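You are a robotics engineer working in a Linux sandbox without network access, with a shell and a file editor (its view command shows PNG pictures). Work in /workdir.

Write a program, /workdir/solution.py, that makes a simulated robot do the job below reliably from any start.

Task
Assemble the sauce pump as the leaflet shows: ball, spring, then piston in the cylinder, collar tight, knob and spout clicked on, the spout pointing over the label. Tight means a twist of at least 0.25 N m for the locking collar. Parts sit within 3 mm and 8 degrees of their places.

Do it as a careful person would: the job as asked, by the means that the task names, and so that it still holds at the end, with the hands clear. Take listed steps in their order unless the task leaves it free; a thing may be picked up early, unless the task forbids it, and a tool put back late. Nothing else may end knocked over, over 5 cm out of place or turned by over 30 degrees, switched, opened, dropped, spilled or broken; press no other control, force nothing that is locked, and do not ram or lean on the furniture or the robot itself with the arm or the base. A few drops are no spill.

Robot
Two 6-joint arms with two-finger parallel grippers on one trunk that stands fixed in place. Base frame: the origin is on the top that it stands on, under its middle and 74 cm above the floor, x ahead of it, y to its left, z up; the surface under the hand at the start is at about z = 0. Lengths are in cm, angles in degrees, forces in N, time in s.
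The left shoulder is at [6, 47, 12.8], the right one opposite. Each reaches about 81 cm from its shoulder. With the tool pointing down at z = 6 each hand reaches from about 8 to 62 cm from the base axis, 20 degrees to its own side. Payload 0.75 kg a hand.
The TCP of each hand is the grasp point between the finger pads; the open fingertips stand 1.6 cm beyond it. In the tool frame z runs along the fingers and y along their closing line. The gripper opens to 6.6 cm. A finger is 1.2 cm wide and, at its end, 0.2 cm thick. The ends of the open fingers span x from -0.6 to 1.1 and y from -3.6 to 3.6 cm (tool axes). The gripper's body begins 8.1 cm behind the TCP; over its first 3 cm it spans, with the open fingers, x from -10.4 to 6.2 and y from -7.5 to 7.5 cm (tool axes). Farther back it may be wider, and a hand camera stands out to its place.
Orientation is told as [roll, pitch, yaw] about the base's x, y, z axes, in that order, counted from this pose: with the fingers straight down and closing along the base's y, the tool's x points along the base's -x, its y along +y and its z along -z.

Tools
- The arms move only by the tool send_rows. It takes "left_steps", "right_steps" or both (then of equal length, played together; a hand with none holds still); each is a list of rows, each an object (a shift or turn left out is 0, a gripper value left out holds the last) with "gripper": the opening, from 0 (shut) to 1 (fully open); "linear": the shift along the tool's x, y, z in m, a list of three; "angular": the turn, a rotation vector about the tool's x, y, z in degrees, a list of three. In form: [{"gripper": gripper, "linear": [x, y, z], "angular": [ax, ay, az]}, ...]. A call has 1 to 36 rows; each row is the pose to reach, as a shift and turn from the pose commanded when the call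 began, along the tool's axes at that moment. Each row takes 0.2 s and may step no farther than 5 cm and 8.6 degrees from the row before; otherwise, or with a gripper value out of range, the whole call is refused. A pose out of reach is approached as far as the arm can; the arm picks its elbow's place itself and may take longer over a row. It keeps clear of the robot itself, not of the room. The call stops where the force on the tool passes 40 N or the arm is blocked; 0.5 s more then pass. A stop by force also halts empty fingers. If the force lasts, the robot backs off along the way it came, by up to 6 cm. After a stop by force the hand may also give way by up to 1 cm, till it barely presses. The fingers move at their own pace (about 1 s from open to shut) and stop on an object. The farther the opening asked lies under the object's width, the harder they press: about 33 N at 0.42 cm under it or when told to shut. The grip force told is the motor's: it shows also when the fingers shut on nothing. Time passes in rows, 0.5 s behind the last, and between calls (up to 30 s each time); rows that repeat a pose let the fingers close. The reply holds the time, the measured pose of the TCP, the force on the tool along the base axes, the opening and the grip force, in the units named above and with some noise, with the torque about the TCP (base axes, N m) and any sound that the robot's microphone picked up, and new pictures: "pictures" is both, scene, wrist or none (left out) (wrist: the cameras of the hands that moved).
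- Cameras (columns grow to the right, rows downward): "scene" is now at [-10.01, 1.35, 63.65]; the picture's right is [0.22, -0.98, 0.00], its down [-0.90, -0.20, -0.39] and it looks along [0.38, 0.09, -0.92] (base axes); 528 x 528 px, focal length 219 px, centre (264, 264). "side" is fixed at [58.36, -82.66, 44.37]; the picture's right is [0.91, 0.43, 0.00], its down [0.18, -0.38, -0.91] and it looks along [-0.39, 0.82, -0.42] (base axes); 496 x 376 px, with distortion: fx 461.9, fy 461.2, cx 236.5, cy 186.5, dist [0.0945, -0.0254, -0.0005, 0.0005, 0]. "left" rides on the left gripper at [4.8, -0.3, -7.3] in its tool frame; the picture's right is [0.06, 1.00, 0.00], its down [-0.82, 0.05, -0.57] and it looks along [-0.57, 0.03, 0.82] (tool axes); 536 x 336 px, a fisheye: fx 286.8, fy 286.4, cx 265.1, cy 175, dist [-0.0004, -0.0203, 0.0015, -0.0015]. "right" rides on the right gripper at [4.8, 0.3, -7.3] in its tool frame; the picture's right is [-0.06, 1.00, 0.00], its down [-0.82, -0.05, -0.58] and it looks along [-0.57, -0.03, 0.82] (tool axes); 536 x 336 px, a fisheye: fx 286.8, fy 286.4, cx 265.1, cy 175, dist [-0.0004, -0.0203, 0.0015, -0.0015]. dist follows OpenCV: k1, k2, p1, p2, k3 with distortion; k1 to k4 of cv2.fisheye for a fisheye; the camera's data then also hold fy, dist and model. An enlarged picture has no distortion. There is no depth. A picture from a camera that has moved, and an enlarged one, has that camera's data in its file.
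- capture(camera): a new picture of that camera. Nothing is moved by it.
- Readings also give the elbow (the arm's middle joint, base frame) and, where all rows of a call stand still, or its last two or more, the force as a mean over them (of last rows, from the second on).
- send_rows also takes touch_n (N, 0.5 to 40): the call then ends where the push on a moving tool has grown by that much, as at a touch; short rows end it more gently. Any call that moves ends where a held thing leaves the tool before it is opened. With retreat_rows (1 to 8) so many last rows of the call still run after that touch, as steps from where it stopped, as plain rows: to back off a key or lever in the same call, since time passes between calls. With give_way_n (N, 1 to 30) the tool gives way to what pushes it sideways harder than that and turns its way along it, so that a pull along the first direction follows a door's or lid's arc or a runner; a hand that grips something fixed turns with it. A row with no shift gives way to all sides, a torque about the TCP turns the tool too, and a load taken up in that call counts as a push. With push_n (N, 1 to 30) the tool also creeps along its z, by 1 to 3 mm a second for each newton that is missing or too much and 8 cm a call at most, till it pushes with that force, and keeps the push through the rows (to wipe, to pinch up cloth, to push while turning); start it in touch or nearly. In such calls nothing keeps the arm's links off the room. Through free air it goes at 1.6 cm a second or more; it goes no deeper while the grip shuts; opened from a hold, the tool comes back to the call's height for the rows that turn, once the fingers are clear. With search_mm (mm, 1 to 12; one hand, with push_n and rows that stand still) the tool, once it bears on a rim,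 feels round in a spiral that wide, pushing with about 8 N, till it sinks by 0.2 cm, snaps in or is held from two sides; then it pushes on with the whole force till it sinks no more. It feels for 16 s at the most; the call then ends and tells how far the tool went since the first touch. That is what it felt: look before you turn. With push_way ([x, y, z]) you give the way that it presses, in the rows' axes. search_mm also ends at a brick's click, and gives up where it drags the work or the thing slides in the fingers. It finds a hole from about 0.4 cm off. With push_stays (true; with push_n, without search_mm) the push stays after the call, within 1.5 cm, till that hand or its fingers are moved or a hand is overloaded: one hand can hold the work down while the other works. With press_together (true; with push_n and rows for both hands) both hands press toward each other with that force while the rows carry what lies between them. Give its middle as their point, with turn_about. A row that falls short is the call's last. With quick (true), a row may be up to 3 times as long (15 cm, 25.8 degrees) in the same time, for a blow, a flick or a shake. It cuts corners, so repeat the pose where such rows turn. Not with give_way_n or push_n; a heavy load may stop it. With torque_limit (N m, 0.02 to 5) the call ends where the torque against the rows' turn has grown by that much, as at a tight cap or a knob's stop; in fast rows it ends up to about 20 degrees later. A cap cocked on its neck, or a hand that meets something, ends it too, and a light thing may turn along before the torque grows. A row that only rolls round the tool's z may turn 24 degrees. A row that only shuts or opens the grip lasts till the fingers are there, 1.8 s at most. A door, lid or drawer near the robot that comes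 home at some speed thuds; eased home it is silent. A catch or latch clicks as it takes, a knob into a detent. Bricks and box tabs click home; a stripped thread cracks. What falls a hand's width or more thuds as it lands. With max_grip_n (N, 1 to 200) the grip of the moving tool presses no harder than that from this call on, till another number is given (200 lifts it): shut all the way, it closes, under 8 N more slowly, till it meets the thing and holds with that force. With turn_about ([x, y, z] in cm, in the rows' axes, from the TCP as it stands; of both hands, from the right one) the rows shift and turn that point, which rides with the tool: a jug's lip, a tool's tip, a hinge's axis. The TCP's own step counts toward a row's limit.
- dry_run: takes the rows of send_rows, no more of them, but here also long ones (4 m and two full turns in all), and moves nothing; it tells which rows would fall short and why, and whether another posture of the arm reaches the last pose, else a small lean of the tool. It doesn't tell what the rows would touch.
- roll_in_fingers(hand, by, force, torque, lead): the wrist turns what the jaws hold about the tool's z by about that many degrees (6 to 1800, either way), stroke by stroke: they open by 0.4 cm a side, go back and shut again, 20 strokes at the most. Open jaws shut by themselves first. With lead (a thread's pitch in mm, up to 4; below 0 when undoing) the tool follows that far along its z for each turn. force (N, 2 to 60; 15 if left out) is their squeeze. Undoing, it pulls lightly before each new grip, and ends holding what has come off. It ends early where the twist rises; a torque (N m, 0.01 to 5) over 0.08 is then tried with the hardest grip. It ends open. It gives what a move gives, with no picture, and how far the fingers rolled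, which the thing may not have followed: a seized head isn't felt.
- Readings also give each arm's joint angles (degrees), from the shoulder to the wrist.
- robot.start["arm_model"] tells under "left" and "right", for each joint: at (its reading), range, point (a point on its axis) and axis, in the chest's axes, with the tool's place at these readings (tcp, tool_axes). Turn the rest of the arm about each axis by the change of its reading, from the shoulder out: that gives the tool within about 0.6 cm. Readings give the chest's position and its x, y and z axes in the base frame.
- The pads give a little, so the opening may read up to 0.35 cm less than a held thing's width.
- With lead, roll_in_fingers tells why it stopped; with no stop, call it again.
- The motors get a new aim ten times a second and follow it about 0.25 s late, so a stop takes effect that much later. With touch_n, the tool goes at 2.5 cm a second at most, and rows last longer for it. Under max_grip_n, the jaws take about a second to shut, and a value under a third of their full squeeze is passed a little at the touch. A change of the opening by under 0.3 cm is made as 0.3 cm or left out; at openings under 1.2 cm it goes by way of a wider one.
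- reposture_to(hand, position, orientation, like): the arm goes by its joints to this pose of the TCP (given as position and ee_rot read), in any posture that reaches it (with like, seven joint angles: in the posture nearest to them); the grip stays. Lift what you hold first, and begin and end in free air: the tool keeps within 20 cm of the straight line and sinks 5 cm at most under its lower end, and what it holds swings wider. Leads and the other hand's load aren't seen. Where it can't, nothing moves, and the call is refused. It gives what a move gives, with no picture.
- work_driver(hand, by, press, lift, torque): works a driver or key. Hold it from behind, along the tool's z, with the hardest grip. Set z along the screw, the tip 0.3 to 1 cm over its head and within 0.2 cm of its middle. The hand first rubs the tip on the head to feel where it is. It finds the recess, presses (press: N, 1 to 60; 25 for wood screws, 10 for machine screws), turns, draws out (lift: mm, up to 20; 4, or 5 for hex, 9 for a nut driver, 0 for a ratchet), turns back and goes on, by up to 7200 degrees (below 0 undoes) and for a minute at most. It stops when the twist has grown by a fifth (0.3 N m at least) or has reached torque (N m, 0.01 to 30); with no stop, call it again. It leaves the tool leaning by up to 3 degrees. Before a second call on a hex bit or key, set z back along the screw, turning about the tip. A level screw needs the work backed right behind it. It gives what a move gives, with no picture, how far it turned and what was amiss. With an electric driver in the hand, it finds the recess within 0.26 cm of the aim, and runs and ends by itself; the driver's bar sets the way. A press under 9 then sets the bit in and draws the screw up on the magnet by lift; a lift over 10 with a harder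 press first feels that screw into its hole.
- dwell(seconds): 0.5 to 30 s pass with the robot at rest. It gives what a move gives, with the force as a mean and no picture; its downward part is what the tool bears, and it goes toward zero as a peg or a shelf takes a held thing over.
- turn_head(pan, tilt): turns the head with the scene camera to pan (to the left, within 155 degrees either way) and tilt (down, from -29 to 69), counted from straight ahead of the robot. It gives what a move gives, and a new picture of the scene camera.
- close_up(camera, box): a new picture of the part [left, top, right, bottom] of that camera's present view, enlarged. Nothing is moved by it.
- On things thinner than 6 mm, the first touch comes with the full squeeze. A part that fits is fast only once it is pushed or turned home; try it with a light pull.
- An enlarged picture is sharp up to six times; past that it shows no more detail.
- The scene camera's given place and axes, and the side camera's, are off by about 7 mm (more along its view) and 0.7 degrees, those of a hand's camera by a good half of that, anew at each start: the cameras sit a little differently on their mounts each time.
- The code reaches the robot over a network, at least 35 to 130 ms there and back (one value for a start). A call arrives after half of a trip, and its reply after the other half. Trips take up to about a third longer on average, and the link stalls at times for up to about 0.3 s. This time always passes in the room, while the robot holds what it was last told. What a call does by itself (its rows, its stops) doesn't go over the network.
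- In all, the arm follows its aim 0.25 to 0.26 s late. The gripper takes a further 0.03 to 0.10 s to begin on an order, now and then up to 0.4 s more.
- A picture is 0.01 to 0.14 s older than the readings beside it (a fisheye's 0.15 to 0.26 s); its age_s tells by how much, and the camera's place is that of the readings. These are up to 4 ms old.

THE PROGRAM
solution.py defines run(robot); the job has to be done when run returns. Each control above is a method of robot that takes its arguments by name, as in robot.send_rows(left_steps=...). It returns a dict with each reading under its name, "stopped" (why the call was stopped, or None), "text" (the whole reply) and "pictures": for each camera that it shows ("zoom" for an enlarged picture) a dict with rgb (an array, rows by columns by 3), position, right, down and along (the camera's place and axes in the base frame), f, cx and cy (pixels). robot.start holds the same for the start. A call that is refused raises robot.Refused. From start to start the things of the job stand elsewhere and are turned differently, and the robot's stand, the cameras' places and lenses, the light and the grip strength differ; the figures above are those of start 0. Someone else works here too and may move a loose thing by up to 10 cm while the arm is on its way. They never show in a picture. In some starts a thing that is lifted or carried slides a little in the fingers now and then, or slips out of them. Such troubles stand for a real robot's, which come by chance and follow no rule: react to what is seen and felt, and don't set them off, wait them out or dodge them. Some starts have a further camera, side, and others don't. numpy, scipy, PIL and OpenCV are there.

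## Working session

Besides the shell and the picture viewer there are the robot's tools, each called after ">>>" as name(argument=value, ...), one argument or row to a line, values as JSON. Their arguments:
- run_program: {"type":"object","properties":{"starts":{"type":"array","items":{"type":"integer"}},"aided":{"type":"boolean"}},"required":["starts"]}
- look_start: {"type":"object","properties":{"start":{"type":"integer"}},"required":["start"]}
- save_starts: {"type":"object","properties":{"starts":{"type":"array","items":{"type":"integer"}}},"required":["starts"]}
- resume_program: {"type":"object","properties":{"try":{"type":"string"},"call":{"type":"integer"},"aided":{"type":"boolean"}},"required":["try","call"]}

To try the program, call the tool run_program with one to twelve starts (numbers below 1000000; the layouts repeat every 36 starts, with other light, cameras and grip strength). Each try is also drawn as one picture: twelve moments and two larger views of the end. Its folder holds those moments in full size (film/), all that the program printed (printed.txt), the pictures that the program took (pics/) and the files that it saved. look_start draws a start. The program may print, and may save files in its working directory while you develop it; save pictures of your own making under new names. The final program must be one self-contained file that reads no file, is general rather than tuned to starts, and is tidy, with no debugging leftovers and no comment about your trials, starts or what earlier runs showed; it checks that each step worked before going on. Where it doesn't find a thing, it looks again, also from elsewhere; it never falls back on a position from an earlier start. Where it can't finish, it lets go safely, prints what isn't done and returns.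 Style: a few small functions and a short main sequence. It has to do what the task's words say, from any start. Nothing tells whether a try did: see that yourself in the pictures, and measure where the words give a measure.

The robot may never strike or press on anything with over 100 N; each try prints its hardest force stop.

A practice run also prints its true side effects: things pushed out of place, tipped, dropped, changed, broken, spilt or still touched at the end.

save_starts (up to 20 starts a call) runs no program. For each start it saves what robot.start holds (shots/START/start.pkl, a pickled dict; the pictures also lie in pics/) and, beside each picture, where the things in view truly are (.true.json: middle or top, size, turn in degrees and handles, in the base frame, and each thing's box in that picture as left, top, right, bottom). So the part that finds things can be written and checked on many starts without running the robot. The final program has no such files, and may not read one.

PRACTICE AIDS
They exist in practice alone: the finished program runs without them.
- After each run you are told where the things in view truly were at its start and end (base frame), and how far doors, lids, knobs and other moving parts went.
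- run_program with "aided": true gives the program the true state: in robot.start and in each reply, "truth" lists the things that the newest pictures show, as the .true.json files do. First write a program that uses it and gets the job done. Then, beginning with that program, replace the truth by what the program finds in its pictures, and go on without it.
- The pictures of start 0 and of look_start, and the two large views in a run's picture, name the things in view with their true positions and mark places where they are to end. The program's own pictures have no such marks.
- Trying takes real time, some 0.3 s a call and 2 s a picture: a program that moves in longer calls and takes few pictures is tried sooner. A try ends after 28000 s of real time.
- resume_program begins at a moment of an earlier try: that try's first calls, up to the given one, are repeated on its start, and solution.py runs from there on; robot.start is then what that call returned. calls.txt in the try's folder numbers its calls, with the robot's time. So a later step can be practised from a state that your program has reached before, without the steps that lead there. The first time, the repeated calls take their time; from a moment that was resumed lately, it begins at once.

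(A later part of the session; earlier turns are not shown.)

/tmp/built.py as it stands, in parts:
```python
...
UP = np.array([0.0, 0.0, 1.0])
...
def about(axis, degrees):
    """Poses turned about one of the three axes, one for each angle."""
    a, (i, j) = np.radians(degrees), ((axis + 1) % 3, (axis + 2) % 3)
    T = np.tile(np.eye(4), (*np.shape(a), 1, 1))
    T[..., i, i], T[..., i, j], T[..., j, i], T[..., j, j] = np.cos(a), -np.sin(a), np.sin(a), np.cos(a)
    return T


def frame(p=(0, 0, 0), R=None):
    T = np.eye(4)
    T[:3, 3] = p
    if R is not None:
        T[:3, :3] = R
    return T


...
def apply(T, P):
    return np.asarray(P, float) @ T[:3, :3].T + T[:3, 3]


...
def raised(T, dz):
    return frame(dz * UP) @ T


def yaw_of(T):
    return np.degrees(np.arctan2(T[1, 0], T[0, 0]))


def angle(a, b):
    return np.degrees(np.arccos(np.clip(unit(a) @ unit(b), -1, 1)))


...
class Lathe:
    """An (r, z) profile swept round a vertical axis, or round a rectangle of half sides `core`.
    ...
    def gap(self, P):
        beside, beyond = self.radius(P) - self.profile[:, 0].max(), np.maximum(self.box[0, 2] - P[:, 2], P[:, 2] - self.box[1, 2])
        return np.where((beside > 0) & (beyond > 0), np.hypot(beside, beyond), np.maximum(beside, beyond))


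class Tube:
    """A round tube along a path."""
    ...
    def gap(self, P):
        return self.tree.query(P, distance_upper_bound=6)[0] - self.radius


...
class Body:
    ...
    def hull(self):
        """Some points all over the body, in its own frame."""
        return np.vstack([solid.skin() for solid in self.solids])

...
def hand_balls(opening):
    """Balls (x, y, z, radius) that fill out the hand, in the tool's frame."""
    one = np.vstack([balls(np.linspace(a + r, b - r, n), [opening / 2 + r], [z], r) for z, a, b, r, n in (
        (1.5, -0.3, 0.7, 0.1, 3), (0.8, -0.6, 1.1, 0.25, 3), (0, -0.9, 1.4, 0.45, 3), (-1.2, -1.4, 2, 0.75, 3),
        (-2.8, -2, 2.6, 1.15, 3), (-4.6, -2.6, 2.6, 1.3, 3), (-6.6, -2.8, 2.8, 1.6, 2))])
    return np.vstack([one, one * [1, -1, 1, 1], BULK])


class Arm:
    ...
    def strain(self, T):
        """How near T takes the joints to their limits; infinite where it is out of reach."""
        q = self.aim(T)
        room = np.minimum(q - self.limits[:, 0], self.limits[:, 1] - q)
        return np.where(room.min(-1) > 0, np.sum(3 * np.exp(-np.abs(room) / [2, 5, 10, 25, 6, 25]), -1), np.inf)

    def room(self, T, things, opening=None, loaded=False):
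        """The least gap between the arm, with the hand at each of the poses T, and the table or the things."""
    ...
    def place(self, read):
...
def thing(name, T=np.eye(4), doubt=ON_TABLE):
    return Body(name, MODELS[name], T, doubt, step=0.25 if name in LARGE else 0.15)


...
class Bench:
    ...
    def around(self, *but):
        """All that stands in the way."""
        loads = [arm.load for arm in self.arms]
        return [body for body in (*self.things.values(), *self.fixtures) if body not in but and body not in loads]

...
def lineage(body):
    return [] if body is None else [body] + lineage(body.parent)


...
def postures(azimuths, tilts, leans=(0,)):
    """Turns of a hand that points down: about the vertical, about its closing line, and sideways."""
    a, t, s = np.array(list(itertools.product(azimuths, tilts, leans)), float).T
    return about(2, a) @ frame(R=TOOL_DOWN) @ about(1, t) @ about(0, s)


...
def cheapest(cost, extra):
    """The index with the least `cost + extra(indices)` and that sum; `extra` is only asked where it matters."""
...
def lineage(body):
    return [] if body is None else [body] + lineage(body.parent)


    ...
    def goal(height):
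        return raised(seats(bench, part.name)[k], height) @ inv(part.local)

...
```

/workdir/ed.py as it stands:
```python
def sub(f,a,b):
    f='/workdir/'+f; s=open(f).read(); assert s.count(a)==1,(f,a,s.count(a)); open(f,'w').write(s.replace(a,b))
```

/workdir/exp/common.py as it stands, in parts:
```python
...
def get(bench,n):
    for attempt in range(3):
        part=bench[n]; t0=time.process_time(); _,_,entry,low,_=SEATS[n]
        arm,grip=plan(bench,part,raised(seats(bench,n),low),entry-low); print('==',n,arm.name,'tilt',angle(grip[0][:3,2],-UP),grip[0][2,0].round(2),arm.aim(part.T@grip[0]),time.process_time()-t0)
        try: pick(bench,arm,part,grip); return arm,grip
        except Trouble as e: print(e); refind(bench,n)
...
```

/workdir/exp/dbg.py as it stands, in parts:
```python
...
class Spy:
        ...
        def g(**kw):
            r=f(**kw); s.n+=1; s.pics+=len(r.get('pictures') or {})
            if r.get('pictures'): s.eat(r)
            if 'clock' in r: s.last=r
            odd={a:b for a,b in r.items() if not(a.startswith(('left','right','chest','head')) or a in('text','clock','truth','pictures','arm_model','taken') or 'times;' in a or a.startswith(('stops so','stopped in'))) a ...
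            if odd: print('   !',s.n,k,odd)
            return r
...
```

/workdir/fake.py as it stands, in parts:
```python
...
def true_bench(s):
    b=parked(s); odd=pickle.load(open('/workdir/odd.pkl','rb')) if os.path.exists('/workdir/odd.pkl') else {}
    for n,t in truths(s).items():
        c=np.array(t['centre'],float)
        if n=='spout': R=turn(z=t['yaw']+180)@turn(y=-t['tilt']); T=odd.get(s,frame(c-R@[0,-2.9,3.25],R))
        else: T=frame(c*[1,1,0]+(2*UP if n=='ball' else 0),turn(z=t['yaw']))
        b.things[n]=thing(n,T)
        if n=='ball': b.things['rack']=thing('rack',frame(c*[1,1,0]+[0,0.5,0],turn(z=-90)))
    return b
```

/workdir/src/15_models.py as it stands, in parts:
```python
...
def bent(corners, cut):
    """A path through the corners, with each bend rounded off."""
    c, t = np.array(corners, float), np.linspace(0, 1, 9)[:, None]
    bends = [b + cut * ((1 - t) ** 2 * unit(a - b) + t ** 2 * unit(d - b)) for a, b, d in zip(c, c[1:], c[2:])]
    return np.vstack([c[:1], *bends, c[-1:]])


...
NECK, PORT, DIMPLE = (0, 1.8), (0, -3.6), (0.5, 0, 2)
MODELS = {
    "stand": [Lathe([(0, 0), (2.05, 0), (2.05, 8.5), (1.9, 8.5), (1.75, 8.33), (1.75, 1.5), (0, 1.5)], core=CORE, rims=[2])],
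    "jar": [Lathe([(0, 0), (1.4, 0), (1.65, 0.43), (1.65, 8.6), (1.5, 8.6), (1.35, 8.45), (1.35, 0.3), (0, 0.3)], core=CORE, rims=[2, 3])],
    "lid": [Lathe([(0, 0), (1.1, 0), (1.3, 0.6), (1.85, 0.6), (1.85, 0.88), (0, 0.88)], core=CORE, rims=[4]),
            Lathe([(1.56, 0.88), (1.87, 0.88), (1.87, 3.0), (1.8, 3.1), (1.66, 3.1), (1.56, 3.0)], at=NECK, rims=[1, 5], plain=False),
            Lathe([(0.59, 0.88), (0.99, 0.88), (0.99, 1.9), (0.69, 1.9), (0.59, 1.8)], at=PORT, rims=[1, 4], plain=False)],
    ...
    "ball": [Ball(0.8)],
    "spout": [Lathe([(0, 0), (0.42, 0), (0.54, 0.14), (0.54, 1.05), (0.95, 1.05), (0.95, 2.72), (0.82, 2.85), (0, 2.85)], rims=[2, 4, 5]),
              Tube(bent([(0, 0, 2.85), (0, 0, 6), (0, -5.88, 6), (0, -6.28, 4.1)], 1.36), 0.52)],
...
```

View /workdir/v.png

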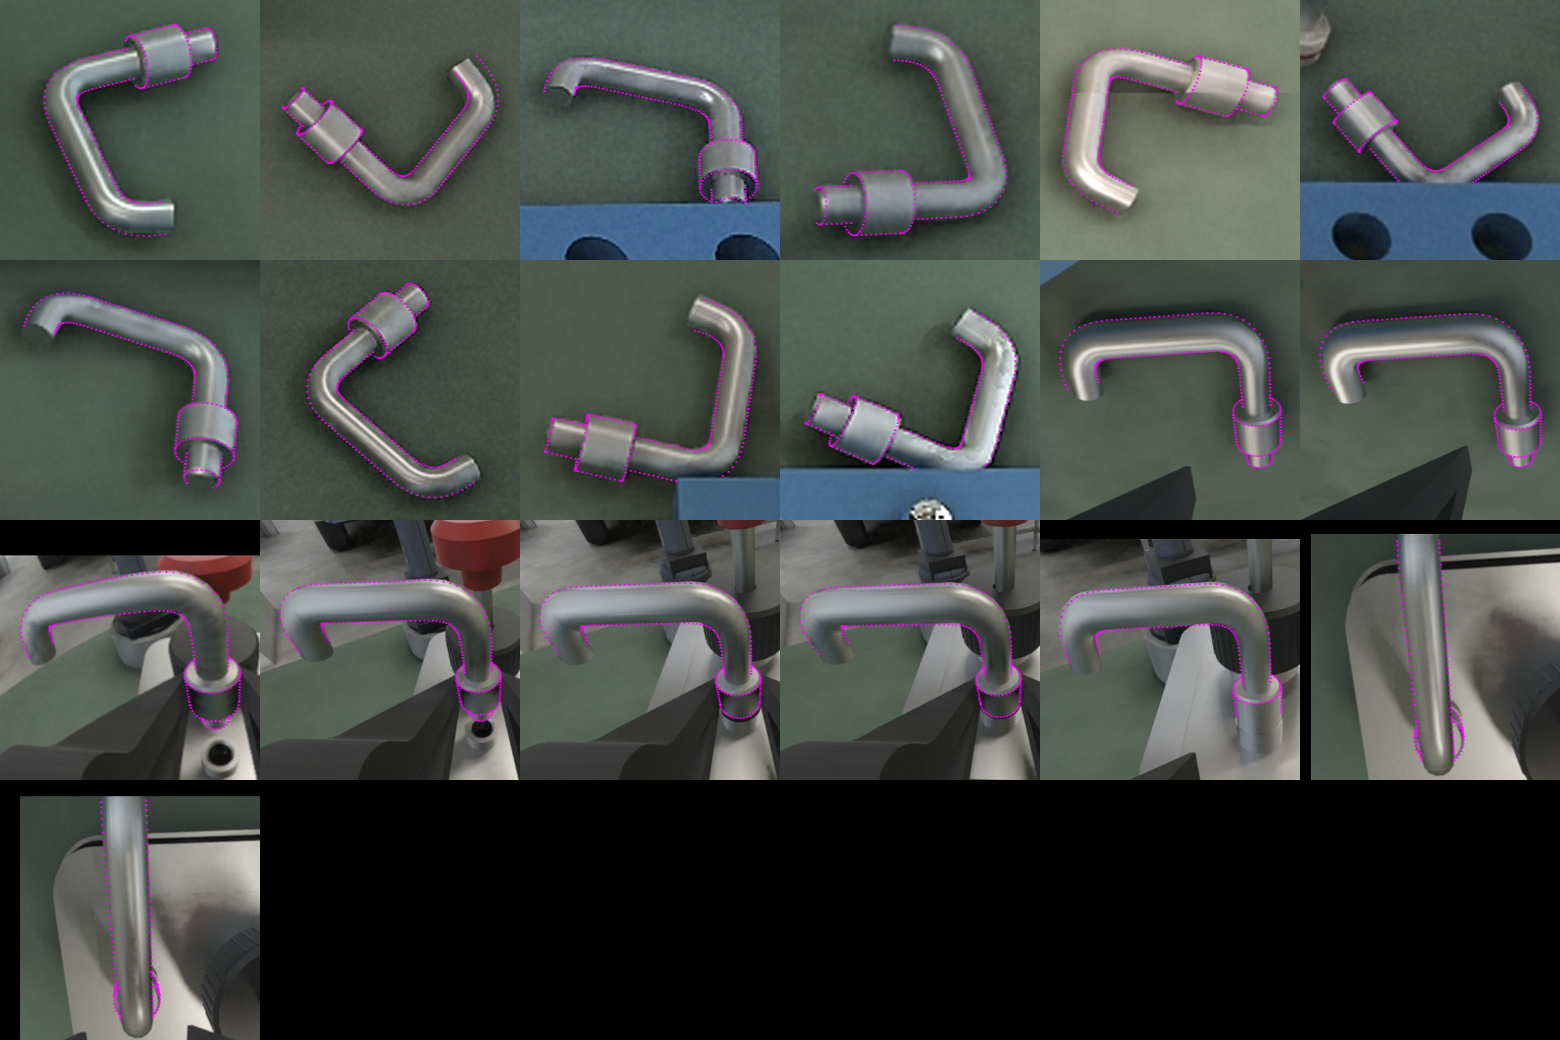

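```bash
cd /workdir && python3 - <<'EOF'
from ed import sub
s=open('src/15_models.py').read(); a=s.index('    "spout": ['); b=s.index('    "label"')
s=s[:a]+'''    "spout": [Lathe([(0, 0), (0.43, 0), (0.55, 0.14), (0.55, 1.2), (0.94, 1.2), (0.94, 2.76), (0.8, 2.9), (0, 2.9)], rims=[2, 4, 5]),
              Tube(bent([(0, 0, 2.9), (0, 0, 5.9), (0, -5.98, 5.9), (0, -6.16, 4.27)], 1.4), 0.53)],
'''+s[b:]
open('src/15_models.py','w').write(s)
EOF
cat > src/50_plan.py <<'EOF'

# ---------------------------------------------------------------- choosing grips and places

ANY_WAY, TILTS = range(0, 360, 15), range(-90, 91, 10)


def grips(point, width, opening, depth, azimuths=ANY_WAY, tilts=TILTS):
    """Ways to take a part: the pads meet it at `point`, `depth` behind the fingertips."""
    return [(G, width, opening) for G in frame(point) @ postures(azimuths, tilts) @ frame((-0.2, 0, depth - 1.6))]


def wall_grips(height):
    return [grip for point, azimuth in (((4.9, 0), 90), ((-4.9, 0), 90), ((0, 6.7), 0), ((0, -6.7), 0))
            for grip in grips((*np.array(point) * height[1], height[0]), 0.3, 2.6, 0.8, (azimuth, azimuth + 180), range(-50, 51, 10))]


def clears_tube(grip):
    filling = hand_balls(grip[1])
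    return np.min(MODELS["spout"][1].gap(apply(grip[0], filling[:, :3])) - filling[:, 3]) > 0.1


GRIPS = {
    "stand": wall_grips((7.5, 1.055)),
    "jar": wall_grips((7.9, 0.99)),
    "lid": grips((*NECK, 2.2), 3.74, 5.8, 0.8, tilts=range(-60, 61, 10)),
    "cylinder": grips((0, 0, 10.25), 3.6, 5.6, 0.55),
    "ball": grips((0, 0, 0.8), 1.6, 3.2, 0.35, tilts=range(-70, 71, 10)),
    "spring": grips((0, 0, 4.0), 1.94, 3.8, 0.6),
    "piston": grips((0, 0, 6.8), 0.98, 3.4, 0.9),
    "collar": grips((0, 0, 1.6), 5.0, 6.6, 0.9),
    "knob": grips((0, 0, 1.8), 4.0, 6.0, 0.8),
    "spout": list(filter(clears_tube, grips((0, 0, 2.15), 1.9, 3.6, 0.5, (0, 180), range(-90, 91, 5)))),
}
FORCES = {"spring": 10, "ball": 15}

# part: its host, its place in the host's frame, how high above that it starts to enter and is let go, its possible turns
SEATS = {
    "jar": ("stand", (0, 0, 1.4), 7.1, 0.3, (0, 180)),
    "lid": ("jar", (0, 0, 7.97), 0.63, 0, (0,)),
    "cylinder": ("lid", (*NECK, -6.53), 9.6, 0.2, ANY_WAY),
    "ball": ("cylinder", (0, 0, 0.4), 10.45, 10.25, ANY_WAY),
    "spring": ("cylinder", (0, 0, 2.4), 8.4, 5.3, ANY_WAY),
    "piston": ("cylinder", (0, 0, 7.2), 3.6, 0, ANY_WAY),
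    "collar": ("cylinder", (0, 0, 8.57), 6.4, 0.8, ANY_WAY),
    "knob": ("piston", (0, 0, 6.8), 1.0, 0, ANY_WAY),
    "spout": ("lid", (*PORT, 0.7), 1.2, 0.15, range(-120, 121, 15)),
}


def crowding(room, least):
    return np.where(room > least, 4 * np.exp(least - np.maximum(room, least)), np.inf)


def back(distance):
    return frame((0, 0, -distance))


def seats(bench, name):
    """The poses that the part may have in its place."""
    host, place, *_, turns = SEATS[name]
    return frame(apply(bench[host].T, place)) @ about(2, yaw_of(bench["stand"].T) + np.array(turns, float))


def awkwardness(arm, T, *others):
    """The cost of working with the hand at the poses T, and of passing through the others."""
    return np.maximum.reduce([arm.strain(pose) for pose in (T, *others)]) + 4 * (1 + T[..., 2, 2]) + 40 * T[..., 2, 1] ** 2


def plan(bench, part, goals, rise):
    """The cost of taking the part to one of the goals, the best arm and grip for it, and that goal."""
    G, widths, openings = (np.array(column) for column in zip(*GRIPS[part.name]))
    best, things, T = (np.inf, None, None, None), bench.around(*lineage(part)[:1]), part.T @ G
    for arm in bench.arms:
        taking = awkwardness(arm, T, T @ back(6), raised(T, 5)) + 2 * np.maximum(T[:, 2, 0], 0)
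        some = np.flatnonzero(np.isfinite(taking))
        if not len(some):
            continue
        taking = taking[some] + crowding(np.minimum(*[arm.room(T[some] @ back(d), things, openings[0]) for d in (0, 2.5)]), 0.15)
        ends = goals[None] @ G[some, None]
        cost = (taking[:, None] + awkwardness(arm, ends, raised(ends, rise + 2.5))).ravel()
        k, cost = cheapest(cost, lambda few: crowding(arm.room(ends.reshape(-1, 4, 4)[few], things, widths[0]), -0.1))
        if cost < best[0]:
            best = (cost, arm, GRIPS[part.name][some[k // len(goals)]], goals[k % len(goals)])
    return best


def plan_seat(bench, part):
    _, _, entry, low, _ = SEATS[part.name]
    return plan(bench, part, raised(seats(bench, part.name), low), entry - low)
EOF
cat > feas.py <<'EOF'
from fake import *
def vertical(b,arm,pt,zs):
    T=frame(apply(b['stand'].T,(*pt,0)))@postures(range(0,360,30),(0,))
    return np.maximum.reduce([arm.strain(raised(T,z)) for z in zs]).min()
def one(s):
    b=true_bench(s); o=f'{s:2d} st{b["stand"].p[:2].round()} V '+' '.join(f'{vertical(b,a,NECK,(13.5,22)):.1f}/{vertical(b,a,PORT,(16,22)):.1f}' for a in b.arms)+' | '
    for n in SEATS:
        p=b[n]; c,arm,g,goal=plan_seat(b,p)
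        o+=f'{n[:3]} '+(f'{arm.name[0]}{c:.0f}t{angle((goal@g[0])[:3,2],-UP):.0f}' if arm else f'NONE{p.p[:2].round()}')+' '
        p.parent=b[SEATS[n][0]]; p.T=seats(b,n)[0]
    return o
if __name__=='__main__':
    from multiprocessing import Pool
    print('\n'.join(Pool(2).map(one,range(36))))
EOF
OMP_NUM_THREADS=1 python3 feas.py
```

```text
multiprocessing.pool.RemoteTraceback: 
"""
Traceback (most recent call last):
  File "/workdir/feas.py", line 8, in one
    p=b[n]; c,arm,g,goal=plan_seat(b,p)
            ^^^^^^^^^^^^
ValueError: not enough values to unpack (expected 4, got 2)
"""

The above exception was the direct cause of the following exception:

Traceback (most recent call last):
  File "/workdir/feas.py", line 14, in <module>
    print('\n'.join(Pool(2).map(one,range(36))))
                    ~~~~~~~~~~~^^^^^^^^^^^^^^^
ValueError: not enough values to unpack (expected 4, got 2)
```

```bash
cd /workdir && mv src/60_steps.py src_v1/60_steps_old.py && OMP_NUM_THREADS=1 python3 feas.py
```

```text
 0 st[ 37. -12.] V inf/inf 0.2/0.1 | jar r4t20 lid l8t40 cyl r3t10 bal r6t0 spr r3t0 pis r2t20 col l8t50 kno r3t10 spo r12t80 
 1 st[29. -4.] V inf/inf 0.5/0.1 | jar l5t20 lid l6t20 cyl r3t10 bal r7t0 spr r4t20 pis r1t10 col l6t20 kno l4t20 spo NONE[ 12. -23.] 
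 2 st[19. -5.] V inf/inf 0.5/inf | jar r4t20 lid l4t10 cyl r3t10 bal r7t0 spr r5t10 pis r1t10 col l5t20 kno l4t20 spo r15t60 
 3 st[27. -7.] V inf/inf 0.1/0.1 | jar r4t10 lid l4t20 cyl r4t10 bal r6t0 spr r3t0 pis r1t10 col l6t30 kno l5t30 spo r9t55 
 4 st[ 12. -26.] V inf/inf inf/0.2 | jar r3t0 lid r6t10 cyl r3t10 bal r7t10 spr r4t10 pis r1t10 col r5t20 kno r8t50 spo r10t70 
 5 st[22.  5.] V 0.4/0.2 3.6/inf | jar r3t0 lid l3t0 cyl r4t20 bal r7t10 spr r6t20 pis r1t20 col NONE[ 6. 32.] kno l3t0 spo NONE[ 29. -35.] 
 6 st[23. 10.] V 0.1/0.2 inf/inf | jar l3t0 lid l3t0 cyl r6t40 bal NONE[ 28. -18.] spr r7t30 pis r3t30 col l5t0 kno l3t0 spo NONE[ 36. -24.] 
 7 st[20. -3.] V inf/inf 2.1/0.2 | jar r4t20 lid l4t10 cyl r4t10 bal r7t10 spr r4t10 pis r1t10 col l5t20 kno l4t20 spo r10t70 
 8 st[ 19. -10.] V inf/inf 0.7/0.3 | jar r4t0 lid l5t20 cyl r5t30 bal r7t0 spr r4t10 pis r2t10 col l6t30 kno l5t30 spo NONE[ 25. -40.] 
 9 st[22. -1.] V 3.2/0.4 0.5/2.6 | jar l3t0 lid l4t10 cyl r4t20 bal r7t0 spr r5t0 pis r1t10 col l7t30 kno l4t10 spo NONE[ 38. -22.] 
10 st[ 17. -20.] V inf/inf 0.1/1.6 | jar l9t50 lid l11t50 cyl r3t0 bal r6t0 spr r3t0 pis r1t0 col l11t50 kno l9t50 spo NONE[33. -3.] 
11 st[30. -7.] V inf/inf 0.2/0.1 | jar r4t10 lid l5t20 cyl r3t10 bal r6t0 spr r4t0 pis r1t20 col l6t30 kno l4t30 spo NONE[ 34. -26.] 
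12 st[19. -4.] V inf/2.3 2.0/0.5 | jar r3t0 lid l5t20 cyl r4t10 bal r7t10 spr r4t10 pis r1t10 col l7t20 kno l4t20 spo NONE[ 36. -47.] 
13 st[15.  1.] V inf/inf inf/inf | jar l4t10 lid l5t20 cyl r4t20 bal r10t10 spr r4t20 pis r2t20 col l6t20 kno l4t20 spo NONE[ 27. -26.] 
14 st[18. -8.] V inf/inf 1.6/0.5 | jar l4t20 lid l5t20 cyl r3t10 bal r7t10 spr r4t10 pis r1t10 col l7t20 kno l4t20 spo r10t70 
15 st[18. -1.] V inf/inf 2.4/inf | jar l3t10 lid l6t40 cyl r4t10 bal r7t10 spr r4t10 pis r1t20 col l11t40 kno l4t20 spo NONE[ 20. -33.] 
16 st[ 37. -11.] V inf/inf 0.3/0.1 | jar l5t30 lid r5t30 cyl r4t10 bal r7t0 spr r4t20 pis r1t10 col l8t40 kno l6t40 spo NONE[ 28. -39.] 
17 st[35. -9.] V inf/inf 0.3/0.1 | jar r4t20 lid l7t30 cyl r3t10 bal r7t0 spr r3t0 pis r1t10 col l8t40 kno l5t40 spo NONE[ 24. -41.] 
18 st[15.  1.] V inf/inf inf/inf | jar l4t20 lid l5t20 cyl r5t20 bal r10t10 spr r4t20 pis r2t20 col l6t20 kno l4t20 spo NONE[36. -6.] 
19 st[48.  2.] V inf/inf inf/inf | jar l5t30 lid l5t20 cyl r8t40 bal NONE[ 28. -28.] spr r7t30 pis r5t40 col l6t30 kno l4t30 spo NONE[ 38. -24.] 
20 st[25. -6.] V inf/inf 0.1/0.3 | jar l3t10 lid l5t20 cyl r3t0 bal r6t0 spr r3t0 pis r1t0 col l6t20 kno l4t20 spo NONE[ 21. -42.] 
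21 st[21. 31.] V 0.1/0.1 inf/inf | jar l3t0 lid l3t0 cyl NONE[ 15. -35.] bal NONE[ 28. -18.] spr l6t30 pis NONE[ 32. -35.] col l4t0 kno l3t0 spo r13t80 
22 st[24. 12.] V 0.0/0.1 inf/inf | jar l3t0 lid l3t0 cyl l4t20 bal NONE[ 28. -18.] spr r6t40 pis r5t40 col l4t0 kno l3t0 spo NONE[ 28. -40.] 
23 st[29.  9.] V 0.1/0.1 inf/inf | jar l6t40 lid l3t0 cyl l5t30 bal NONE[ 24. -13.] spr r6t30 pis r3t30 col l5t0 kno l3t0 spo NONE[17. -8.] 
24 st[20. -3.] V inf/1.1 1.9/0.7 | jar l3t0 lid l4t20 cyl r4t10 bal r7t10 spr r4t10 pis r1t10 col l6t20 kno l4t20 spo NONE[ 41. -27.] 
25 st[22.  8.] V 0.1/0.3 inf/inf | jar l3t0 lid l3t0 cyl r5t30 bal r8t10 spr r4t20 pis r2t20 col l5t0 kno l3t0 spo NONE[ 34. -26.] 
26 st[27. 12.] V 0.1/0.1 inf/inf | jar l4t10 lid l4t0 cyl r6t40 bal NONE[ 28. -18.] spr l4t10 pis r3t40 col l4t0 kno l3t0 spo r11t60 
27 st[19. 26.] V 0.1/0.1 inf/inf | jar l3t0 lid l3t0 cyl l3t0 bal NONE[ 28. -18.] spr l4t20 pis r10t70 col l4t0 kno l3t10 spo NONE[ 17. -19.] 
28 st[35. 10.] V 0.1/0.2 inf/inf | jar l3t0 lid l3t0 cyl r6t40 bal NONE[ 28. -18.] spr l5t20 pis r3t40 col l4t0 kno l3t0 spo NONE[ 33. -41.] 
29 st[24. -0.] V 0.9/1.6 0.8/1.7 | jar l3t0 lid l4t0 cyl r5t30 bal r7t0 spr r3t10 pis l5t20 col l5t10 kno l7t40 spo NONE[  3. -17.] 
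30 st[24. -2.] V inf/0.7 0.3/1.1 | jar l3t0 lid l4t10 cyl l4t20 bal r7t0 spr r3t0 pis r1t10 col l5t20 kno l5t20 spo NONE[ 32. -41.] 
31 st[17. -7.] V inf/inf inf/0.6 | jar l4t10 lid l7t20 cyl r4t20 bal r8t10 spr r4t20 pis r1t20 col l6t30 kno l5t30 spo r10t60 
32 st[22. -7.] V inf/inf 0.2/0.1 | jar l4t10 lid l5t10 cyl r3t0 bal r7t0 spr r4t10 pis r3t20 col l6t20 kno l4t20 spo r10t80 
33 st[ 36. -12.] V inf/inf 0.1/0.2 | jar l6t40 lid l5t30 cyl r3t0 bal r6t0 spr r3t10 pis r3t0 col l9t40 kno l5t40 spo r12t75 
34 st[23.  2.] V 0.3/1.5 inf/3.4 | jar l3t0 lid l3t0 cyl r4t20 bal r7t10 spr r5t10 pis r1t10 col l5t0 kno l3t10 spo r11t50 
35 st[42.  9.] V 1.3/inf inf/inf | jar l3t0 lid l3t0 cyl r7t40 bal NONE[ 28. -28.] spr r6t40 pis r4t40 col l5t10 kno l3t10 spo NONE[ 37. -46.] 
```

```bash
cd /workdir && python3 - <<'EOF'
from ed import sub
sub('src/50_plan.py','''    return frame(apply(bench[host].T, place)) @ about(2, yaw_of(bench["stand"].T) + np.array(turns, float))
''','''    poses = about(2, yaw_of(bench["stand"].T) + np.array(turns, float))
    if name == "ball":
        poses = np.array([frame(0.8 * UP) @ a @ about(1, tilt) @ b @ back(0.8) for tilt in (0, 25, 50) for a in poses[::2] for b in poses[::2]])
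    return frame(apply(bench[host].T, place)) @ poses
''')
sub('fake.py',"T=odd.get(s,frame(c-R@[0,-2.9,3.25],R))","T=frame(c-R@[0,-2.9,3.25],R); T=odd.get(s%36,raised(T,-apply(T,thing(n).hull())[:,2].min()))")
EOF
OMP_NUM_THREADS=1 python3 feas.py | sed -E 's/jar.*cyl/cyl/'
```

```text
 0 st[ 37. -12.] V inf/inf 0.2/0.1 | cyl r3t10 bal r6t0 spr r3t0 pis r2t20 col l8t50 kno r3t10 spo r12t80 
 1 st[29. -4.] V inf/inf 0.5/0.1 | cyl r3t10 bal r7t0 spr r4t20 pis r1t10 col l6t20 kno l4t20 spo NONE[ 12. -23.] 
 2 st[19. -5.] V inf/inf 0.5/inf | cyl r3t10 bal r7t0 spr r5t10 pis r1t10 col l5t20 kno l4t20 spo r15t60 
 3 st[27. -7.] V inf/inf 0.1/0.1 | cyl r4t10 bal r6t0 spr r3t0 pis r1t10 col l6t30 kno l5t30 spo r10t55 
 4 st[ 12. -26.] V inf/inf inf/0.2 | cyl r3t10 bal r7t10 spr r4t10 pis r1t10 col r5t20 kno r8t50 spo r10t70 
 5 st[22.  5.] V 0.4/0.2 3.6/inf | cyl r4t20 bal r7t25 spr r6t20 pis r1t20 col NONE[ 6. 32.] kno l3t0 spo NONE[ 29. -35.] 
 6 st[23. 10.] V 0.1/0.2 inf/inf | cyl r6t40 bal r8t25 spr r7t30 pis r3t30 col l5t0 kno l3t0 spo NONE[ 36. -24.] 
 7 st[20. -3.] V inf/inf 2.1/0.2 | cyl r4t10 bal r7t25 spr r4t10 pis r1t10 col l5t20 kno l4t20 spo r10t70 
 8 st[ 19. -10.] V inf/inf 0.7/0.3 | cyl r5t30 bal r7t0 spr r4t10 pis r2t10 col l6t30 kno l5t30 spo NONE[ 25. -40.] 
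 9 st[22. -1.] V 3.2/0.4 0.5/2.6 | cyl r4t20 bal r7t0 spr r5t0 pis r1t10 col l7t30 kno l4t10 spo NONE[ 38. -22.] 
10 st[ 17. -20.] V inf/inf 0.1/1.6 | cyl r3t0 bal r6t0 spr r3t0 pis r1t0 col l11t50 kno l9t50 spo NONE[33. -3.] 
11 st[30. -7.] V inf/inf 0.2/0.1 | cyl r3t10 bal r6t0 spr r4t0 pis r1t20 col l6t30 kno l4t30 spo NONE[ 34. -26.] 
12 st[19. -4.] V inf/2.3 2.0/0.5 | cyl r4t10 bal r7t10 spr r4t10 pis r1t10 col l7t20 kno l4t20 spo NONE[ 36. -47.] 
13 st[15.  1.] V inf/inf inf/inf | cyl r4t20 bal r7t25 spr r4t20 pis r2t20 col l6t20 kno l4t20 spo NONE[ 27. -26.] 
14 st[18. -8.] V inf/inf 1.6/0.5 | cyl r3t10 bal r7t10 spr r4t10 pis r1t10 col l7t20 kno l4t20 spo r10t70 
15 st[18. -1.] V inf/inf 2.4/inf | cyl r4t10 bal r7t10 spr r4t10 pis r1t20 col l11t40 kno l4t20 spo NONE[ 20. -33.] 
16 st[ 37. -11.] V inf/inf 0.3/0.1 | cyl r4t10 bal r7t0 spr r4t20 pis r1t10 col l8t40 kno l6t40 spo NONE[ 28. -39.] 
17 st[35. -9.] V inf/inf 0.3/0.1 | cyl r3t10 bal r7t0 spr r3t0 pis r1t10 col l8t40 kno l5t40 spo NONE[ 24. -41.] 
18 st[15.  1.] V inf/inf inf/inf | cyl r5t20 bal r8t25 spr r4t20 pis r2t20 col l6t20 kno l4t20 spo NONE[36. -6.] 
19 st[48.  2.] V inf/inf inf/inf | cyl r8t40 bal r8t35 spr r7t30 pis r5t40 col l6t30 kno l4t30 spo NONE[ 38. -24.] 
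20 st[25. -6.] V inf/inf 0.1/0.3 | cyl r3t0 bal r6t0 spr r3t0 pis r1t0 col l6t20 kno l4t20 spo NONE[ 21. -42.] 
21 st[21. 31.] V 0.1/0.1 inf/inf | cyl NONE[ 15. -35.] bal NONE[ 28. -18.] spr l6t30 pis NONE[ 32. -35.] col l4t0 kno l3t0 spo r13t80 
22 st[24. 12.] V 0.0/0.1 inf/inf | cyl l4t20 bal r8t35 spr r6t40 pis r5t40 col l4t0 kno l3t0 spo NONE[ 28. -40.] 
23 st[29.  9.] V 0.1/0.1 inf/inf | cyl l5t30 bal r7t25 spr r6t30 pis r3t30 col l5t0 kno l3t0 spo NONE[17. -8.] 
24 st[20. -3.] V inf/1.1 1.9/0.7 | cyl r4t10 bal r7t10 spr r4t10 pis r1t10 col l6t20 kno l4t20 spo NONE[ 41. -27.] 
25 st[22.  8.] V 0.1/0.3 inf/inf | cyl r5t30 bal r8t25 spr r4t20 pis r2t20 col l5t0 kno l3t0 spo NONE[ 34. -26.] 
26 st[27. 12.] V 0.1/0.1 inf/inf | cyl r6t40 bal r8t35 spr l4t10 pis r3t40 col l4t0 kno l3t0 spo r12t60 
27 st[19. 26.] V 0.1/0.1 inf/inf | cyl l3t0 bal NONE[ 28. -18.] spr l4t20 pis r10t70 col l4t0 kno l3t10 spo NONE[ 17. -19.] 
28 st[35. 10.] V 0.1/0.2 inf/inf | cyl r6t40 bal r8t25 spr l5t20 pis r3t40 col l4t0 kno l3t0 spo NONE[ 33. -41.] 
29 st[24. -0.] V 0.9/1.6 0.8/1.7 | cyl r5t30 bal r7t0 spr r3t10 pis l5t20 col l5t10 kno l7t40 spo NONE[  3. -17.] 
30 st[24. -2.] V inf/0.7 0.3/1.1 | cyl l4t20 bal r7t0 spr r3t0 pis r1t10 col l5t20 kno l5t20 spo NONE[ 32. -41.] 
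31 st[17. -7.] V inf/inf inf/0.6 | cyl r4t20 bal r7t25 spr r4t20 pis r1t20 col l6t30 kno l5t30 spo r10t60 
32 st[22. -7.] V inf/inf 0.2/0.1 | cyl r3t0 bal r7t0 spr r4t10 pis r3t20 col l6t20 kno l4t20 spo r10t80 
33 st[ 36. -12.] V inf/inf 0.1/0.2 | cyl r3t0 bal r6t0 spr r3t10 pis r3t0 col l9t40 kno l5t40 spo r13t75 
34 st[23.  2.] V 0.3/1.5 inf/3.4 | cyl r4t20 bal r7t10 spr r5t10 pis r1t10 col l5t0 kno l3t10 spo r11t50 
35 st[42.  9.] V 1.3/inf inf/inf | cyl r7t40 bal r9t35 spr r6t40 pis r4t40 col l5t10 kno l3t10 spo NONE[ 37. -46.] 
```

```bash
cd /workdir && cat > t1.py <<'EOF'
from fake import *
print([(round(angle(g[0][:3,2],-UP)),g[0][:3,2].round(1).tolist(),g[0][2,0].round(1)) for g in GRIPS['spout']][:6],len(GRIPS['spout']))
for s in (1,6,9,10,11,12,13):
    b=true_bench(s)
    for n in list(SEATS)[:-1]: p=b[n]; p.parent=b[SEATS[n][0]]; p.T=seats(b,n)[0]
    p=b['spout']; G=np.array([g[0] for g in GRIPS['spout']]); T=p.T@G; th=b.around(p); print(s,p.p,'up',p.T[:3,2],'stand yaw',yaw_of(b['stand'].T).round())
    for arm in b.arms:
        for k in range(len(G)):
            if T[k,2,2]>-0.5 or k%2: continue
            t=awkwardness(arm,T[k],T[k]@back(6),raised(T[k],5))
            if not np.isfinite(t): continue
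            E=raised(seats(b,'spout'),0.15)@G[k]; c=awkwardness(arm,E,raised(E,3.5)); r=arm.room(E,th,1.9)
            print('   ',arm.name[0],'t',round(angle(G[k,:3,2],-UP)),'cam',G[k,2,0].round(1),'take',t.round(1),'room',arm.room(T[k:k+1],th,3.6),'ends ok',np.isfinite(c).sum(),'best room',r[np.isfinite(c)].max(initial=-9).round(1))
EOF
OMP_NUM_THREADS=1 python3 t1.py
```

```text
[(90, [1.0, 0.0, -0.0], np.float64(-1.0)), (85, [1.0, 0.0, -0.1], np.float64(-1.0)), (80, [1.0, 0.0, -0.2], np.float64(-1.0)), (75, [1.0, 0.0, -0.3], np.float64(-1.0)), (70, [0.9, 0.0, -0.3], np.float64(-0.9)), (65, [0.9, 0.0, -0.4], np.float64(-0.9))] 40
1 [ 11.85 -23.17   1.27] up [-0.69 -0.71 -0.12] stand yaw -5.0
6 [ 36.11 -23.56   1.27] up [-0.8  -0.58 -0.12] stand yaw -24.0
    r t 75 cam 1.0 take 2.1 room [-0.2] ends ok 5 best room 0.5
    r t 85 cam 1.0 take 0.3 room [0.09] ends ok 4 best room 0.2
9 [ 37.8  -22.13   1.27] up [-0.65  0.75 -0.12] stand yaw 162.0
    l t 45 cam 0.7 take 3.9 room [-2.86] ends ok 4 best room 0.4
    l t 50 cam -0.8 take 5.8 room [-2.64] ends ok 4 best room 0.4
    r t 45 cam 0.7 take 2.5 room [-0.19] ends ok 2 best room -2.4
    r t 55 cam 0.8 take 1.7 room [0.34] ends ok 2 best room -2.3
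    r t 65 cam 0.9 take 1.1 room [0.36] ends ok 2 best room -2.2
    r t 75 cam 1.0 take 0.7 room [0.39] ends ok 1 best room -2.3
    r t 85 cam 1.0 take 0.3 room [0.43] ends ok 1 best room -2.6
    r t 90 cam -1.0 take 0.2 room [0.46] ends ok 0 best room -9.0
    r t 80 cam -1.0 take 0.3 room [0.41] ends ok 1 best room -2.4
    r t 70 cam -0.9 take 0.5 room [0.3] ends ok 1 best room -2.3
    r t 60 cam -0.9 take 0.9 room [-1.28] ends ok 2 best room -2.2
    r t 50 cam -0.8 take 1.5 room [-2.19] ends ok 2 best room -2.4
10 [33.2  -3.42  1.27] up [-0.17 -0.98 -0.12] stand yaw -132.0
    r t 45 cam 0.7 take 4.5 room [-1.06] ends ok 6 best room -1.2
    r t 55 cam 0.8 take 3.4 room [-0.56] ends ok 6 best room -1.1
    r t 65 cam 0.9 take 1.6 room [-0.36] ends ok 6 best room -1.5
    r t 75 cam 1.0 take 0.5 room [-0.09] ends ok 6 best room -1.8
    r t 85 cam 1.0 take 0.1 room [0.24] ends ok 5 best room -1.5
    r t 90 cam -1.0 take 1.6 room [0.46] ends ok 5 best room -2.5
    r t 80 cam -1.0 take 1.5 room [0.26] ends ok 6 best room -1.9
    r t 70 cam -0.9 take 1.5 room [-0.05] ends ok 6 best room -1.5
    r t 60 cam -0.9 take 2.8 room [-0.31] ends ok 6 best room -1.2
    r t 50 cam -0.8 take 3.5 room [-1.89] ends ok 6 best room -1.1
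11 [ 34.09 -25.6    1.27] up [-0.39 -0.91 -0.12] stand yaw -88.0
    r t 45 cam 0.7 take 4.8 room [-1.35] ends ok 9 best room 0.4
    r t 55 cam 0.8 take 2.9 room [-0.94] ends ok 8 best room 0.4
    r t 65 cam 0.9 take 2.0 room [-0.74] ends ok 6 best room 0.5
    r t 75 cam 1.0 take 1.0 room [-0.7] ends ok 6 best room 0.5
    r t 85 cam 1.0 take 0.3 room [-0.64] ends ok 5 best room -0.2
    r t 90 cam -1.0 take 1.1 room [-0.57] ends ok 5 best room -0.3
    r t 80 cam -1.0 take 1.1 room [-0.63] ends ok 6 best room 0.3
    r t 70 cam -0.9 take 1.6 room [-0.69] ends ok 6 best room 0.4
    r t 60 cam -0.9 take 2.1 room [-0.73] ends ok 8 best room 0.5
    r t 50 cam -0.8 take 2.9 room [-1.89] ends ok 8 best room 0.4
12 [ 36.36 -46.63   1.27] up [-0.78 -0.61 -0.12] stand yaw 126.0
    r t 45 cam 0.7 take 4.4 room [-0.01] ends ok 1 best room 0.4
    r t 55 cam 0.8 take 2.8 room [0.08] ends ok 0 best room -9.0
    r t 65 cam 0.9 take 1.7 room [0.13] ends ok 0 best room -9.0
    r t 75 cam 1.0 take 1.0 room [-0.04] ends ok 0 best room -9.0
    r t 85 cam 1.0 take 0.4 room [0.17] ends ok 0 best room -9.0
    r t 90 cam -1.0 take 0.8 room [0.46] ends ok 0 best room -9.0
    r t 80 cam -1.0 take 0.9 room [0.18] ends ok 0 best room -9.0
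    r t 70 cam -0.9 take 1.3 room [-0.06] ends ok 0 best room -9.0
    r t 60 cam -0.9 take 1.8 room [0.1] ends ok 0 best room -9.0
    r t 50 cam -0.8 take 2.5 room [0.08] ends ok 1 best room 0.4
13 [ 27.41 -26.22   1.27] up [ 0.88 -0.45 -0.12] stand yaw 179.0
    r t 45 cam 0.7 take 3.0 room [0.35] ends ok 2 best room -2.4
    r t 55 cam 0.8 take 2.3 room [0.34] ends ok 2 best room -2.3
    r t 65 cam 0.9 take 1.7 room [0.36] ends ok 2 best room -2.2
    r t 75 cam 1.0 take 1.1 room [0.39] ends ok 2 best room -2.3
    r t 85 cam 1.0 take 0.7 room [0.43] ends ok 1 best room -2.6
    r t 90 cam -1.0 take 0.1 room [0.46] ends ok 1 best room -2.5
    r t 80 cam -1.0 take 0.3 room [0.41] ends ok 1 best room -2.4
    r t 70 cam -0.9 take 0.5 room [0.37] ends ok 2 best room -2.3
    r t 60 cam -0.9 take 0.9 room [-0.35] ends ok 2 best room -2.2
    r t 50 cam -0.8 take 1.4 room [-2.42] ends ok 2 best room -2.4
```

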